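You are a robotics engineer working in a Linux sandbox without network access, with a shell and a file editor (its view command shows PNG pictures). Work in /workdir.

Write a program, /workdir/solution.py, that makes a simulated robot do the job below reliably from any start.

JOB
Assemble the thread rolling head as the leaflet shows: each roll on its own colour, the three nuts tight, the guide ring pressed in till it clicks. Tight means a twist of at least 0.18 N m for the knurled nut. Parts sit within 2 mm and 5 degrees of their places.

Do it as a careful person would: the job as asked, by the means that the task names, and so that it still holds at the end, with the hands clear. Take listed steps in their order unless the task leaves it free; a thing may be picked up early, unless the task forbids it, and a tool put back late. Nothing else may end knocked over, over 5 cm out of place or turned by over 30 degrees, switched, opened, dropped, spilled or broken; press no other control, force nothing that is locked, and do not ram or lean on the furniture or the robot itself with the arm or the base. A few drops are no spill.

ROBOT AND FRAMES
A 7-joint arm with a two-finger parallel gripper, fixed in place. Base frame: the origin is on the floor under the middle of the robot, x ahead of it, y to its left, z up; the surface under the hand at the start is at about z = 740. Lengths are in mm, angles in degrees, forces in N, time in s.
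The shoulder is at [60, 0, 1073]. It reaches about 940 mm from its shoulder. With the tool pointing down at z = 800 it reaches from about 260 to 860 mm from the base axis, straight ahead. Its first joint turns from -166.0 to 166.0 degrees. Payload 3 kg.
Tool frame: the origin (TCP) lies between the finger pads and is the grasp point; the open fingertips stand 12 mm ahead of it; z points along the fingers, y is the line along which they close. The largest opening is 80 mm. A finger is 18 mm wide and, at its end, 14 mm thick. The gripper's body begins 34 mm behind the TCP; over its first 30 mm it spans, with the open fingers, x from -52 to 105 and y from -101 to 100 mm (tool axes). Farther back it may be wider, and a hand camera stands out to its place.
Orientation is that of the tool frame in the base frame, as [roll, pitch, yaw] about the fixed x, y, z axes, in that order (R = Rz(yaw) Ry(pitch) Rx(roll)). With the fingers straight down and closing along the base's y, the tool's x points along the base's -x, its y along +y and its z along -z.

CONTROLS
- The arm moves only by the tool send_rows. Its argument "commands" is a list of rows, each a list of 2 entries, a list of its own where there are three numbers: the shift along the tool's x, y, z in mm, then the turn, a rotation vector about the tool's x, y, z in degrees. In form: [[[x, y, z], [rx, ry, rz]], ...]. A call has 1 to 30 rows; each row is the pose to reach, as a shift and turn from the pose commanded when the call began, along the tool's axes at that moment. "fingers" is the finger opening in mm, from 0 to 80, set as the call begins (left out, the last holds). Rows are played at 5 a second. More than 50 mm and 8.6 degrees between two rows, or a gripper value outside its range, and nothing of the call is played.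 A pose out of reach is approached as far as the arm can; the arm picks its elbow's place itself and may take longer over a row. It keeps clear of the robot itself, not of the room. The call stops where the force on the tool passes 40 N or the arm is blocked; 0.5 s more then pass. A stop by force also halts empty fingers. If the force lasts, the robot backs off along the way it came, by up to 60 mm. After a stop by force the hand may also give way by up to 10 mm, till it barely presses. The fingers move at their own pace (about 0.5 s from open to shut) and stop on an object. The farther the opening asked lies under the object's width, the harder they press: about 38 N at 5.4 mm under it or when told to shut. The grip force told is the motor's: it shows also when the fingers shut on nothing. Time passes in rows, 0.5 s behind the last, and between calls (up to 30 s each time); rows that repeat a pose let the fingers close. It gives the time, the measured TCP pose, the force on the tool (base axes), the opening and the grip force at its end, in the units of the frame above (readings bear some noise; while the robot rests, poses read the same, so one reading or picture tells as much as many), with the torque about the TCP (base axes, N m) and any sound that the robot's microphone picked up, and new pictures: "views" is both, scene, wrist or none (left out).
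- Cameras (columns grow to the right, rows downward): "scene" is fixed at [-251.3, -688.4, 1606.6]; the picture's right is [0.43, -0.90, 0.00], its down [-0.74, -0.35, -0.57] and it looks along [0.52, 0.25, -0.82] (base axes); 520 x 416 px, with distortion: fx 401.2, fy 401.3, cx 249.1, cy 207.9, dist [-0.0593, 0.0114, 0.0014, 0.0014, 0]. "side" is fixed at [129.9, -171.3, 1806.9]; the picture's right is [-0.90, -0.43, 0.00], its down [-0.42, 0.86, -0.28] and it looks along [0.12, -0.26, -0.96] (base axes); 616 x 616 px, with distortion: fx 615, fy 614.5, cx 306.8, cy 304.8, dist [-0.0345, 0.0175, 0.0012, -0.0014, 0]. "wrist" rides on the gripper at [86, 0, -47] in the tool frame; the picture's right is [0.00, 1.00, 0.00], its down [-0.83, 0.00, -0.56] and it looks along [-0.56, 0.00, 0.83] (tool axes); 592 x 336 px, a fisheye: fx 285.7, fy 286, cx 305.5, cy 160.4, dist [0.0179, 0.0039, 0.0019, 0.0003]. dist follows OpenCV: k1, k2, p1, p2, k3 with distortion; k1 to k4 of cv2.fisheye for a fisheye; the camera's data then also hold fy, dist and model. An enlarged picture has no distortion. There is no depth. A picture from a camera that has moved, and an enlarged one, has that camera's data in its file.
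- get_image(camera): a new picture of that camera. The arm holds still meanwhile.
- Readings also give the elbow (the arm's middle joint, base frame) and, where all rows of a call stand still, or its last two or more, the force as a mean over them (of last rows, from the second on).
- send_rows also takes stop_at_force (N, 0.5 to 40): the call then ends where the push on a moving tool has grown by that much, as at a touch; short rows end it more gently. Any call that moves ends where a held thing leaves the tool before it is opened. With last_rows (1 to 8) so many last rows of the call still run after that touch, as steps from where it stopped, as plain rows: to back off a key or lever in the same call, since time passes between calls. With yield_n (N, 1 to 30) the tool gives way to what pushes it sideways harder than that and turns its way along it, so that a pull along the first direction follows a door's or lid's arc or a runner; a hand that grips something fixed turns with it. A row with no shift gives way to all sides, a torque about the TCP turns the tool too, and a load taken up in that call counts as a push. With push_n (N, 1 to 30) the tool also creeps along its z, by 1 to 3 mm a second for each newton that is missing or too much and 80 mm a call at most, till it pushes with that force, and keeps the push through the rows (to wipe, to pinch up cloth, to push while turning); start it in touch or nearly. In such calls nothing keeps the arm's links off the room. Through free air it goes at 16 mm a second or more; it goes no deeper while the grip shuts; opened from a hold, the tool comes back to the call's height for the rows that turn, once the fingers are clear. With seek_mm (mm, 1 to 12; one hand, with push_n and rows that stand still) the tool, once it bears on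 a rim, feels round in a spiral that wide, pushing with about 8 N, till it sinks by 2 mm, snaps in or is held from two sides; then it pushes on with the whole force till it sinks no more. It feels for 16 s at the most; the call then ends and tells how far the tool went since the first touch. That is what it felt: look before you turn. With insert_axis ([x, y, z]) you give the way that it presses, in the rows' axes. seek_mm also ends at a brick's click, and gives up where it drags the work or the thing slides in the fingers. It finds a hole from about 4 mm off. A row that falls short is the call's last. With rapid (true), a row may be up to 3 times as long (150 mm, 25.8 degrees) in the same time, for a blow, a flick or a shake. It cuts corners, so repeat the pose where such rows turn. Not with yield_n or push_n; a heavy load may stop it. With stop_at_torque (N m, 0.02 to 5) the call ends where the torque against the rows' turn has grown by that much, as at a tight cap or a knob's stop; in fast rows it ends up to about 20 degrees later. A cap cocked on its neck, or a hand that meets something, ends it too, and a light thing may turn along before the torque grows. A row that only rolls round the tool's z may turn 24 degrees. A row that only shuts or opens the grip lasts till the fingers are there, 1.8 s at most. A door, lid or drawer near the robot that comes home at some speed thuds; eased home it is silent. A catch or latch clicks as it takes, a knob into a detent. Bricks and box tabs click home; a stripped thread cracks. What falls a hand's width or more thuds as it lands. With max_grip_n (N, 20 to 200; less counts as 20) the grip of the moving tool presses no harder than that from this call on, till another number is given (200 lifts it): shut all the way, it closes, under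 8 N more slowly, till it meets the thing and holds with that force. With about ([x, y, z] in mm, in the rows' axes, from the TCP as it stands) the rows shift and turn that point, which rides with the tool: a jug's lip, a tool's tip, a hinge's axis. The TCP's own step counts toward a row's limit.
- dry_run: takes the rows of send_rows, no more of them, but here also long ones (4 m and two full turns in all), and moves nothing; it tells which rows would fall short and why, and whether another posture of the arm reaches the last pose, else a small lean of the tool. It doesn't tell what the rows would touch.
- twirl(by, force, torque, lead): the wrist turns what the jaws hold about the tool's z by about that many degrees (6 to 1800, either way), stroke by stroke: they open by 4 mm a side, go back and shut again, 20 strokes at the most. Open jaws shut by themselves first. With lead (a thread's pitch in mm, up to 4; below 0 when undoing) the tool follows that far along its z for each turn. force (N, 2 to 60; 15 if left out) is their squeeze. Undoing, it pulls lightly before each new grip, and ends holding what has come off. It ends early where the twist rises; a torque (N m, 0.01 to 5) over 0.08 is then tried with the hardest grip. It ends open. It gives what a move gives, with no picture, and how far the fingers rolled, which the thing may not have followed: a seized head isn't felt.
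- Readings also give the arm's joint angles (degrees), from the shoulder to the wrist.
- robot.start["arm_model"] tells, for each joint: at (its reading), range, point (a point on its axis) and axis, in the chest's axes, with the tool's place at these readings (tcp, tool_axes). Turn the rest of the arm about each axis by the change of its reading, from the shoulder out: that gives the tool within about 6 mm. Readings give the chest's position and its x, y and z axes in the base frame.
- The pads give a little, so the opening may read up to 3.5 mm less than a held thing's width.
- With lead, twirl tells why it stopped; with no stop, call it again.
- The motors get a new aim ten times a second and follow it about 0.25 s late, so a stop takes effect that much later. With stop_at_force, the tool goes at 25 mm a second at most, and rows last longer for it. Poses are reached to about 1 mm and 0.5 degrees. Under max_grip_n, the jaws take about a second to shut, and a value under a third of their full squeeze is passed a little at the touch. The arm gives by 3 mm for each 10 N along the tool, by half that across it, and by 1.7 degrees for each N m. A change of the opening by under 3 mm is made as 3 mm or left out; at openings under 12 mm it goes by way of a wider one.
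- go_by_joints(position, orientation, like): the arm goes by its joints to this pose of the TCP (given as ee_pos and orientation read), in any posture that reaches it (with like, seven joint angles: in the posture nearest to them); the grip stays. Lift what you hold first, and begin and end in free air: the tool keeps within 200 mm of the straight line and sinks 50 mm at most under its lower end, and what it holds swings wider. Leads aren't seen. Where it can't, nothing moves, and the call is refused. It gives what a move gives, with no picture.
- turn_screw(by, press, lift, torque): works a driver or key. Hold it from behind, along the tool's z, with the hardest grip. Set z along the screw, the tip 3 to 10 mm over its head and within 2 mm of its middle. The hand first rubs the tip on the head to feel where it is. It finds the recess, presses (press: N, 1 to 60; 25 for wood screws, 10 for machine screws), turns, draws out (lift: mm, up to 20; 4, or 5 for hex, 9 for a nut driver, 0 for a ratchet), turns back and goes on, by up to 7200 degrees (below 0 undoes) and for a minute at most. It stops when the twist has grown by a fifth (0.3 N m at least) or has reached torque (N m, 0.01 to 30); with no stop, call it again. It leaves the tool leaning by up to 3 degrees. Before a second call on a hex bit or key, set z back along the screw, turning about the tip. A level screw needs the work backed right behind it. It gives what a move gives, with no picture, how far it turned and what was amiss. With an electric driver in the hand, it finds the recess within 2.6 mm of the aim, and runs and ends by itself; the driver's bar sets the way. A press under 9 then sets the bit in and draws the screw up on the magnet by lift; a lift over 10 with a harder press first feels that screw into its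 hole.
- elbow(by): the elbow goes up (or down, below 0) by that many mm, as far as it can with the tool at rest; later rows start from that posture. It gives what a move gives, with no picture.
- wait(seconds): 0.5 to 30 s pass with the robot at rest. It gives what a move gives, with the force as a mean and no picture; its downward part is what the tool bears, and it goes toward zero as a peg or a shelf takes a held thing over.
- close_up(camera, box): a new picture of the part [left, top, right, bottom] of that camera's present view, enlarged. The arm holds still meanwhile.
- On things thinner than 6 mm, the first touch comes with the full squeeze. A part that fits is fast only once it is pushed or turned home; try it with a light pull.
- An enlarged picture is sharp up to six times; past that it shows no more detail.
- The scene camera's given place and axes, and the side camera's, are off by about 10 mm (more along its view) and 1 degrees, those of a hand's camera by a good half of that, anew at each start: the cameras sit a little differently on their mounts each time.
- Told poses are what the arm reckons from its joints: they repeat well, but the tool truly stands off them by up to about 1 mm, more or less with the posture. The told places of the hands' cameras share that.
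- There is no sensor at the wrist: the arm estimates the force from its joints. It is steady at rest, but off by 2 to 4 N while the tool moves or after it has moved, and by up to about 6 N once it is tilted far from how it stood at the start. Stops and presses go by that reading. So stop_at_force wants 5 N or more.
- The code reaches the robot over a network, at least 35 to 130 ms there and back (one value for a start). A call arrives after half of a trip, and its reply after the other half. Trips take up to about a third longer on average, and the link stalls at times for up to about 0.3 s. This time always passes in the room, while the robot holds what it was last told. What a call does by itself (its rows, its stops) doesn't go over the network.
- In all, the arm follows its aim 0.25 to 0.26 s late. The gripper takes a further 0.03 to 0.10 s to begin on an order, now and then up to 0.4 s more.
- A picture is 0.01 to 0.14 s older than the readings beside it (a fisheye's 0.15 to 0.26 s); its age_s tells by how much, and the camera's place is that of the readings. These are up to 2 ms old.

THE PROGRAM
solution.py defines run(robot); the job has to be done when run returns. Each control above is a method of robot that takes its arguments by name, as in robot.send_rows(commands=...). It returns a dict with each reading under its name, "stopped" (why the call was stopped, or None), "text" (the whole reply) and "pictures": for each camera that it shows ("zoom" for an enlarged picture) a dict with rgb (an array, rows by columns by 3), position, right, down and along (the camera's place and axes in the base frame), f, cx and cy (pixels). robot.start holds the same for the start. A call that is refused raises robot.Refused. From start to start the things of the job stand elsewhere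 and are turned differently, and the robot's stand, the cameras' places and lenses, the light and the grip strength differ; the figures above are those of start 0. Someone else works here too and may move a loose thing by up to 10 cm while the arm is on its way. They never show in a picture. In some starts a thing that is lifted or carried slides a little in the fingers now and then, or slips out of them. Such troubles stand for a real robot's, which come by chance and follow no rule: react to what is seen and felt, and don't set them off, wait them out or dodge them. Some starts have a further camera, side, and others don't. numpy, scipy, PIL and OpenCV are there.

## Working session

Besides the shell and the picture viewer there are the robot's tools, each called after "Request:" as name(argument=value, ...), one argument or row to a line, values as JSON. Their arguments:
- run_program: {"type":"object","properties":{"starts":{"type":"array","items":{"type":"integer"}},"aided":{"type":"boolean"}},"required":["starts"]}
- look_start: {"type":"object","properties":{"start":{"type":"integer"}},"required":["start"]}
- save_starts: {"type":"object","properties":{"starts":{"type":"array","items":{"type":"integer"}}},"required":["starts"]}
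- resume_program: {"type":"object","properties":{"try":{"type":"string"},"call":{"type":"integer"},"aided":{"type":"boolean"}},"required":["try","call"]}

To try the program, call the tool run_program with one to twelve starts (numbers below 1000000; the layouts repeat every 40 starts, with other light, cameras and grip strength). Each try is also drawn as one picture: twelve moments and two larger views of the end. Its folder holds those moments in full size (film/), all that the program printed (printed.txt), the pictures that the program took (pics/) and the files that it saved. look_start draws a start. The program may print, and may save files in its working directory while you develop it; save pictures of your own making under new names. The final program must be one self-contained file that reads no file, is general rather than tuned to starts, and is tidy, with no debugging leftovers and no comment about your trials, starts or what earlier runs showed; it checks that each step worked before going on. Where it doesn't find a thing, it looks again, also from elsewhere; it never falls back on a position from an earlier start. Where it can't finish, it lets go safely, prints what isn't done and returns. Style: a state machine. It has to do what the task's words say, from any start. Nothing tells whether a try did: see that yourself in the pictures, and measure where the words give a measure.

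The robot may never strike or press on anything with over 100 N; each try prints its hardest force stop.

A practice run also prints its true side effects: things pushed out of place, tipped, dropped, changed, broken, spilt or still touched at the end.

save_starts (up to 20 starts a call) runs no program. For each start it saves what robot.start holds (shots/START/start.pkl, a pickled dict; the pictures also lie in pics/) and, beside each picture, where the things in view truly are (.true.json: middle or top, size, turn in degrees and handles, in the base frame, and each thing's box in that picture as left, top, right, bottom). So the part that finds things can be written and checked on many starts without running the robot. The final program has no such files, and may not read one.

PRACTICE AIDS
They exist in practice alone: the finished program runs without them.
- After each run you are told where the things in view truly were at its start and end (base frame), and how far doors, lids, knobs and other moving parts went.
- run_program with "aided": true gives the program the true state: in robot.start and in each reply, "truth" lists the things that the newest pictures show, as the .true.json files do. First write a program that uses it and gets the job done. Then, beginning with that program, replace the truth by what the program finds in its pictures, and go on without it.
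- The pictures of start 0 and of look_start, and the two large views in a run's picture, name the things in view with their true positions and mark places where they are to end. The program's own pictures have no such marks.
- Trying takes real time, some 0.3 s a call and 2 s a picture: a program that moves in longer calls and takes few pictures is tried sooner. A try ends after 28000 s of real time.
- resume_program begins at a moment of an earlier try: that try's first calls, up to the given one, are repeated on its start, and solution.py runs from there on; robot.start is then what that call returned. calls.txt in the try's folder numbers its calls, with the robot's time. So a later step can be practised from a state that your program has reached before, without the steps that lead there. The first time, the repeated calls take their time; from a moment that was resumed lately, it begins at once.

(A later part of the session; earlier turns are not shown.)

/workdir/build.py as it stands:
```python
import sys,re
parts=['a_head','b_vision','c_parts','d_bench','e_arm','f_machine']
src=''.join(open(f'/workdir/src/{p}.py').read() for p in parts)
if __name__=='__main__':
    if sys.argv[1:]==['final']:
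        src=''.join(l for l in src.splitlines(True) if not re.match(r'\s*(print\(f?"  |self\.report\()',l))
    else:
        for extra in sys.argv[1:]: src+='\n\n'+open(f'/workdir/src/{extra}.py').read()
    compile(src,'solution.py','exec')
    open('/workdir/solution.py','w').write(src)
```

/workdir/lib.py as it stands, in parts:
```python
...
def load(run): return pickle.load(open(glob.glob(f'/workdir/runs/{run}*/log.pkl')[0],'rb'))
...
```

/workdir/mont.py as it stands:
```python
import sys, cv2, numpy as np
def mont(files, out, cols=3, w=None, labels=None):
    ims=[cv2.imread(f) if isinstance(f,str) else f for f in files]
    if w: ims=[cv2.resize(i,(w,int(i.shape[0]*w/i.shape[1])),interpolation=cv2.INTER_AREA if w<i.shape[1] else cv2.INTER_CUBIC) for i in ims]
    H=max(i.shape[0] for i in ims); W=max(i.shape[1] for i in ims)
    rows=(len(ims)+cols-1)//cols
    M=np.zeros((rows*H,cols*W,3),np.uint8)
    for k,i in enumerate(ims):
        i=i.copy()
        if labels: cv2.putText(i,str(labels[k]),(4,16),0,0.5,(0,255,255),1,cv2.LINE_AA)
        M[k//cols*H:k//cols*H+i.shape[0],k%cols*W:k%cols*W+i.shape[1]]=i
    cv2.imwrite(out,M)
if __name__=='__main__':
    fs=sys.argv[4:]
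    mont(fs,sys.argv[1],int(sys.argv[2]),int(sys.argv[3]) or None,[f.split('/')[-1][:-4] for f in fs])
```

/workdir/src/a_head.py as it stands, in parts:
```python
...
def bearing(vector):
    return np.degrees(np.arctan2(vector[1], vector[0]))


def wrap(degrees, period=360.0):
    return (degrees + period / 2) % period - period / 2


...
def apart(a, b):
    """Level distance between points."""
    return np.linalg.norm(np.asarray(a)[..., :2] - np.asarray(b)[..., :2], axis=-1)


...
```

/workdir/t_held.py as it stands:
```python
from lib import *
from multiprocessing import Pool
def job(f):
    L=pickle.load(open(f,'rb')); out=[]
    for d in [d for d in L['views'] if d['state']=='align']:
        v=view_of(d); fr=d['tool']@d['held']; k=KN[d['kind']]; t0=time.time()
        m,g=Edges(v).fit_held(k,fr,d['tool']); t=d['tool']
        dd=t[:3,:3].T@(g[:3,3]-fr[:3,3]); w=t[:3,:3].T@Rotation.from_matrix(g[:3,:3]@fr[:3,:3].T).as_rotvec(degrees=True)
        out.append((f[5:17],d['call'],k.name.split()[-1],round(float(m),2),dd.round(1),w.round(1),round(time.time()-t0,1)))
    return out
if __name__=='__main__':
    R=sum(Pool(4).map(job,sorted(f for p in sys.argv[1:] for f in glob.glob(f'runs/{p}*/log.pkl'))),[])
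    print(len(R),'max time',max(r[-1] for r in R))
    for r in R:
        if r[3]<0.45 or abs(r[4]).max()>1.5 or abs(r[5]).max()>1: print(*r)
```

Request:
resume_program(
  try="029_start162",
  call=441,
  aided=true,
)

```text
start 162: the program ran to its end; ended at 1894 s after 812 calls; force stops 0; side effects: none; picture: runs/033_start162/film.png
truly, at the start (base frame, mm): roll spindle middle [306.0, 178.0, 763.0], turned 92.0 degrees; bronze bush middle [568.0, 156.0, 753.0], turned -17.0 degrees; red thread roll middle [469.0, 453.0, 753.0], turned 73.0 degrees; spacer sleeve middle [335.0, 249.0, 753.0], turned 162.0 degrees; roll spindle middle [323.0, 379.0, 763.0], turned 163.0 degrees; bronze bush middle [255.0, 433.0, 753.0], turned -30.0 degrees; yellow thread roll middle [192.0, 411.0, 753.0], turned -23.0 degrees; spacer sleeve middle [808.0, 236.0, 753.0], turned -97.0 degrees; roll spindle middle [201.0, 557.0, 763.0], turned -126.0 degrees; bronze bush middle [224.0, 635.0, 753.0], turned -21.0 degrees; blue thread roll middle [287.0, 324.0, 753.0], turned 125.0 degrees; spacer sleeve middle [716.0, 103.0, 753.0], turned -41.0 degrees; head plate middle [748.0, -34.0, 748.0], turned -27.0 degrees; knurled nut middle [725.0, 297.0, 748.0], turned -12.0 degrees; knurled nut middle [587.0, -28.0, 748.0], turned 69.0 degrees; knurled nut middle [615.0, 94.0, 748.0], turned 39.0 degrees
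truly, at the end (base frame, mm): roll spindle middle [520.0, 282.0, 819.0], turned 68.0 degrees; red thread roll middle [464.0, 267.0, 823.0], turned 118.0 degrees; spacer sleeve middle [501.0, 240.0, 823.0], turned -144.0 degrees; roll spindle middle [464.0, 267.0, 819.0], turned 151.0 degrees; yellow thread roll middle [479.0, 322.0, 823.0], turned -38.0 degrees; spacer sleeve middle [438.0, 304.0, 823.0], turned -148.0 degrees; roll spindle middle [479.0, 322.0, 819.0], turned -167.0 degrees; blue thread roll middle [519.0, 281.0, 823.0], turned -126.0 degrees; head plate middle [494.0, 296.0, 845.0], turned -46.0 degrees; knurled nut middle [525.0, 327.0, 852.0], turned 60.0 degrees; knurled nut middle [438.0, 303.0, 852.0], turned 59.0 degrees; knurled nut middle [501.0, 240.0, 852.0], turned 38.0 degrees; flanged guide ring middle [648.0, 184.0, 750.0], turned -27.0 degrees; spindle holder middle [361.0, 516.0, 749.0], turned -45.0 degrees; leaflet middle [606.0, 529.0, 873.0], turned -46.0 degrees
tight 37
120/8 [(-2, -1, ''), (-2, -1, '')]
120/12 [(-2, 0, ''), (-2, -1, '')]
150/16 [(-2, 0, ''), (-2, 0, '')]
pulse8x3 [(-2, -1, ''), (-2, -1, '')]
pulse5x2 [(-2, -1, ''), (-2, -1, '')]
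pulse15x2 [(-2, -1, ''), (-2, -1, '')]
tight 60
120/8 [(-1, -1, ''), (-1, 0, '')]
120/12 [(-1, -1, ''), (-1, -1, '')]
150/16 [(-1, 0, ''), (-1, 0, '')]
pulse8x3 [(-1, 0, ''), (-1, 0, '')]
pulse5x2 [(-1, 0, ''), (-1, 0, '')]
pulse15x2 [(-1, 0, ''), (-1, 0, '')]
tight 60
120/8 [(-1, 0, ''), (-1, 0, '')]
120/12 [(-1, 1, ''), (-1, 1, '')]
150/16 [(-1, 1, ''), (-1, 0, '')]
pulse8x3 [(-1, 1, ''), (-1, 0, '')]
pulse5x2 [(-1, 1, ''), (-1, 1, '')]
pulse15x2 [(-1, 1, ''), (-1, 1, '')]
END steps left 1
```

```bash
cd /workdir && cat > t_nut.py <<'E'
from lib import *
def yaw_of(r):
    R=Rotation.from_euler('xyz',r['orientation'],degrees=True).as_matrix(); return bearing(R[:,1])
for f in sorted(f for p in sys.argv[1:] for f in glob.glob(f'runs/{p}*/log.pkl')):
    L=pickle.load(open(f,'rb')); C=L['calls']; i=0
    while i<len(C):
        if C[i][0]=='tighten' and C[i-1][0]=='insert':
            a=max(k for k in range(i) if C[k][0]=='align' and C[k][1]=='close_up')
            b=min([k for k in range(i,len(C)) if C[k][0]=='check' and C[k][1]=='close_up'],default=None)
            if b is None or 'truth' not in C[a][3]: i+=1; continue
            pos=np.array(C[i][3]['ee_pos'])
            nut=lambda k:[t['yaw'] for t in C[k][3]['truth'] if 'nut' in t['name'] and apart(t['centre'],pos)<6 and t['centre'][2]>840]
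            if not nut(a) or not nut(b): i+=1; continue
            y0=nut(a)[0]+wrap(yaw_of(C[i-1][3])-yaw_of(C[a-1][3])); y1=nut(b)[0]
            tot=0; ev=[]; shut=False; F=0
            for k in range(i,b):
                s,n,kw,r=C[k]
                if 'fingers' in kw: shut=kw['fingers']==0; F=max(F,r['finger_force']); continue
                if shut and s=='tighten':
                    d=(yaw_of(C[k-1][3])-yaw_of(r)+20)%360-20; tot+=d
                    if r['stopped'] or kw.get('stop_at_torque',0)<0.3: ev.append((tot,'S' if r['stopped'] else 'f' if 'stop_at_torque' not in kw else 'n'))
            real=(y0-y1)%360; real+=360*np.floor((tot+15-real)/360)
            print(f[5:17],f'F{F:.0f} nut turned {real:.0f}:',' '.join(f'{c}{t-real:+.0f}' for t,c in ev)); i=b
        i+=1
E
python3 t_nut.py 025 021 019
```

```text
019_start43/ F39 nut turned 2189: S-10 f+50 S+56 f+116
019_start43/ F40 nut turned 2190: S-28 f+32 S+49 f+108
019_start44/ F32 nut turned 2186: S-2 f+58 S+77 f+136
019_start45/ F32 nut turned 2160: S-23 f+36 S+47 f+107 S+121 f+181
019_start45/ F31 nut turned 1412: 
019_start49/ F42 nut turned 2184: S-2 f+57 S+69 f+129
019_start49/ F42 nut turned 2194: S-0 f+59 S+61 f+120
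019_start57/ F40 nut turned 2192: S-8 f+51 S+52 f+111
019_start57/ F40 nut turned 2193: S-14 f+45 S+56 f+116
021_start80/ F40 nut turned 2193: S-8 f+51 S+57 f+117
021_start80/ F40 nut turned 2193: S-17 f+42 S+44 f+104
021_start80/ F41 nut turned 2194: S-20 f+39 S+39 f+98
021_start82/ F32 nut turned 2187: S+11 f+70 S+92 f+151
021_start82/ F32 nut turned 2186: S-18 f+41 S+43 f+102
021_start82/ F32 nut turned 2188: S+6 f+65 S+68 f+127
025_start121 F43 nut turned 2191: S-17 f+42 S+44 f+103
025_start121 F42 nut turned 2194: S+1 f+61 S+62 f+121
025_start121 F42 nut turned 2192: S-8 f+52 S+59 f+118
025_start124 F36 nut turned 2192: S-877 S+0 f+60 S+121 f+180 S+181 f+240
025_start124 F36 nut turned 2192: S-17 f+43 S+58 f+117
025_start124 F36 nut turned 2190: S-39 f+21 S+26 f+86
025_start126 F31 nut turned 2187: S+7 f+66 S+67 f+126
025_start126 F31 nut turned 2188: S-1 f+59 S+63 f+122
025_start126 F31 nut turned 2189: S+1 f+60 S+66 f+126
025_start130 F45 nut turned 2195: S-3 f+56 S+57 f+116
025_start130 F44 nut turned 2195: S-33 f+26 S+30 f+89
025_start130 F44 nut turned 2195: S-17 f+42 S+43 f+102
025_start132 F35 nut turned 2190: S-5 f+54 S+60 f+120
025_start132 F34 nut turned 2189: S-12 f+47 S+53 f+112
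025_start137 F35 nut turned 2207: S-2 f+58 S+69 f+129
025_start137 F34 nut turned 2190: S-8 f+50 S+56 f+116
025_start137 F35 nut turned 2180: S-11 f+49 S+49 f+109
```

```bash
cd /workdir
python3 build.py final && cp solution.py final_1.py && rm -rf src_final1 && cp -r src src_final1 && awk 'length>120' solution.py | wc -l && grep -n "#" solution.py | grep -v "# -----" | cut -c1-150 && sed -n '/def measure_hold/,/def insert/p' solution.py
```

```text
0
21:# The robot.
25:FINGERTIP = 12.0        # ahead of the grasp point
26:FLANGE = 207.0          # behind it
29:# The head's body: heights are above the bench, radii from its axis.
325:    radius: float       # where the fingers take it
327:    bore: float         # radius of its hole
329:    grip_depth: float   # how far the fingertips reach below its top
330:    shoulder: float = 0.0   # height at which the gripped wall begins
331:    collar: float = 0.0     # radius below that height
332:    rest: float = 0.0       # how far over its seat it rests until it is screwed or pressed home
333:    paint: tuple = ()       # the radii of a painted ring on its end faces
334:    top_only: bool = False  # whether only the edges of its top are to be matched
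374:PLATE_HOLES = [(SEAT_CIRCLE, 0, 7.45), (STUD_CIRCLE, 60, 4.45)]   # circle, first angle, radius
550:    checked: bool = True    # whether its kind and posture are beyond doubt
952:ROW_LENGTH, ROW_ANGLE = 46.0, 7.8   # the most from one row to the next
1034:        self.shut = False       # whether the fingers were last told to grip
1035:        self.clicked = False    # whether a click was heard since this was last cleared
1036:        self.cramped = False    # whether it fell short of a pose since it last took up the plain posture
1146:CRUISE_HEIGHT = 195.0   # of the empty hand over the bench
1147:CARRY_HEIGHT = 112.0    # of the hand with a part, away from the head
1148:BERTH = 150.0           # from the head's axis, for parts that are carried past it
1150:TIGHT_TWIST = 0.24      # N m
1151:STROKE = (165.0, -70.0)     # the headings between which the hand turns a nut
1152:FIRM_TURN = 60.0        # the last turn on a seated nut, long enough for the fingers to slip
1153:RIGHTING_LEAN = 22      # the lean with which a fallen part is taken, to be swung upright
1154:STEEPEST_LEAN = 70      # the other way, with which it is then set down
1155:PATIENCE = 100          # states to pass through for one part; a setback counts as several
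1157:FAVOURITES = (20, 130, -70)     # headings for a first try and for further ones
1211:    ahead: float = 0.0      # how far the fingers stand off the part's middle, along the heading
1275:        self.doubts = []        # places at which a part could not be taken
1276:        self.part = None        # the part that the hand is after, or holds
1277:        self.held = None        # its frame in the tool's, while it is held
1278:        self.grasp = None       # the way to take it
1280:        self.yaw = self.short = 0   # see plan_fit
1286:        self.placed = False     # whether the part was felt to go into its place
1287:        self.thread = NUT.rest  # how far a nut still stands over its seat
1460:    # Each scan pauses after every piece of its work, so that the search can end as soon as the part is found.
    def measure_hold(self):
        """Looks how the part lies in the fingers now."""
        arm, kind = self.arm, self.part.kind
        if not self.holding():
            raise Trouble(f"the {kind.name} has slipped out")
        frame = arm.tool @ self.held
        edges = Edges(arm.look(frame[:3, 3], 165 if kind is PLATE else 100 if kind.radius > 15 else 75))
        match, found = edges.fit_held(kind, frame, arm.tool)
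        if match < 0.2:
            raise Trouble(f"the {kind.name} is not seen in the fingers")
        self.held = np.linalg.inv(arm.tool) @ found

    def align(self):
        self.measure_hold()
        self.plan_fit()
        self.arm.move(self.over_mouth(15), self.over_mouth(3))
        return self.insert

    def insert(self):
```

Request:
run_program(
  starts=[171],
)

```text
start 171: the program ran to its end; ended at 793 s after 434 calls; force stops 0; side effects: none; picture: runs/034_start171/film.png
truly, at the start (base frame, mm): roll spindle middle [239.0, 484.0, 763.0], turned -116.0 degrees; bronze bush middle [415.0, 528.0, 753.0], turned 66.0 degrees; red thread roll middle [286.0, 360.0, 753.0], turned -63.0 degrees; spacer sleeve middle [428.0, 206.0, 753.0], turned 66.0 degrees; roll spindle middle [207.0, 733.0, 763.0], turned 85.0 degrees; bronze bush middle [229.0, 634.0, 753.0], turned 168.0 degrees; yellow thread roll middle [212.0, 556.0, 753.0], turned -31.0 degrees; spacer sleeve middle [671.0, 182.0, 753.0], turned -142.0 degrees; roll spindle middle [281.0, 466.0, 763.0], turned -174.0 degrees; bronze bush middle [125.0, 699.0, 753.0], turned 76.0 degrees; blue thread roll middle [102.0, 548.0, 753.0], turned -65.0 degrees; spacer sleeve middle [369.0, 288.0, 753.0], turned -29.0 degrees; head plate middle [640.0, 319.0, 748.0], turned 102.0 degrees; knurled nut middle [522.0, 247.0, 748.0], turned -67.0 degrees; knurled nut middle [792.0, 110.0, 748.0], turned 90.0 degrees; knurled nut middle [668.0, 48.0, 748.0], turned -150.0 degrees
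truly, at the end (base frame, mm): roll spindle middle [485.0, 388.0, 819.0], turned -146.0 degrees; bronze bush middle [430.0, 372.0, 823.0], turned -154.0 degrees; red thread roll middle [430.0, 372.0, 823.0], turned -37.0 degrees; spacer sleeve middle [489.0, 433.0, 823.0], turned 61.0 degrees; roll spindle middle [444.0, 428.0, 820.0], turned 55.0 degrees; bronze bush middle [485.0, 388.0, 823.0], turned 123.0 degrees; yellow thread roll middle [444.0, 428.0, 823.0], turned -44.0 degrees; spacer sleeve middle [403.0, 409.0, 823.0], turned -176.0 degrees; roll spindle middle [430.0, 372.0, 819.0], turned 147.0 degrees; bronze bush middle [444.0, 428.0, 823.0], turned 16.0 degrees; blue thread roll middle [485.0, 388.0, 823.0], turned -124.0 degrees; spacer sleeve middle [467.0, 346.0, 823.0], turned 22.0 degrees; head plate middle [444.0, 398.0, 845.0], turned 75.0 degrees; knurled nut middle [466.0, 346.0, 852.0], turned -112.0 degrees; knurled nut middle [402.0, 409.0, 852.0], turned 73.0 degrees; knurled nut middle [489.0, 433.0, 852.0], turned -138.0 degrees
The head is assembled.
```

```bash
cd /workdir && cmp solution.py final_1.py && echo same && ls runs | tail -3 && ls runs/034_start171 && cat runs/034_start171/printed.txt
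```

```text
same
032_start162
033_start162
034_start171
calls.txt
film
film.png
pics
printed.txt
solution.py
The head is assembled.
```

View /workdir/runs/034_start171/film.png

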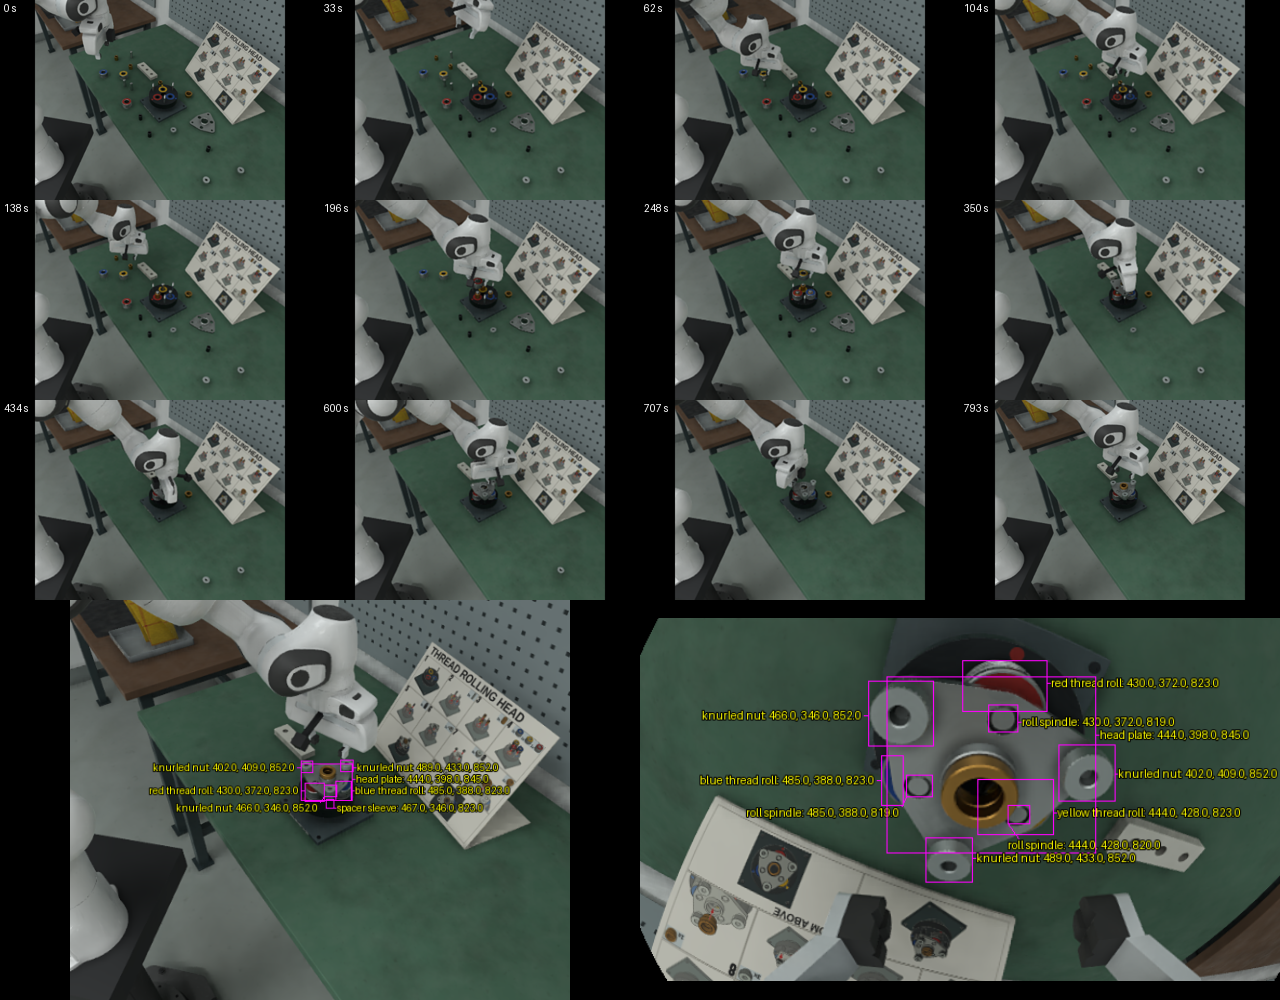

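```bash
cd /workdir; cmp solution.py final_1.py && echo same; wc -l solution.py; ls runs | tail -5
```

```text
same
1852 solution.py
030_start162
031_start162
032_start162
033_start162
034_start171
```

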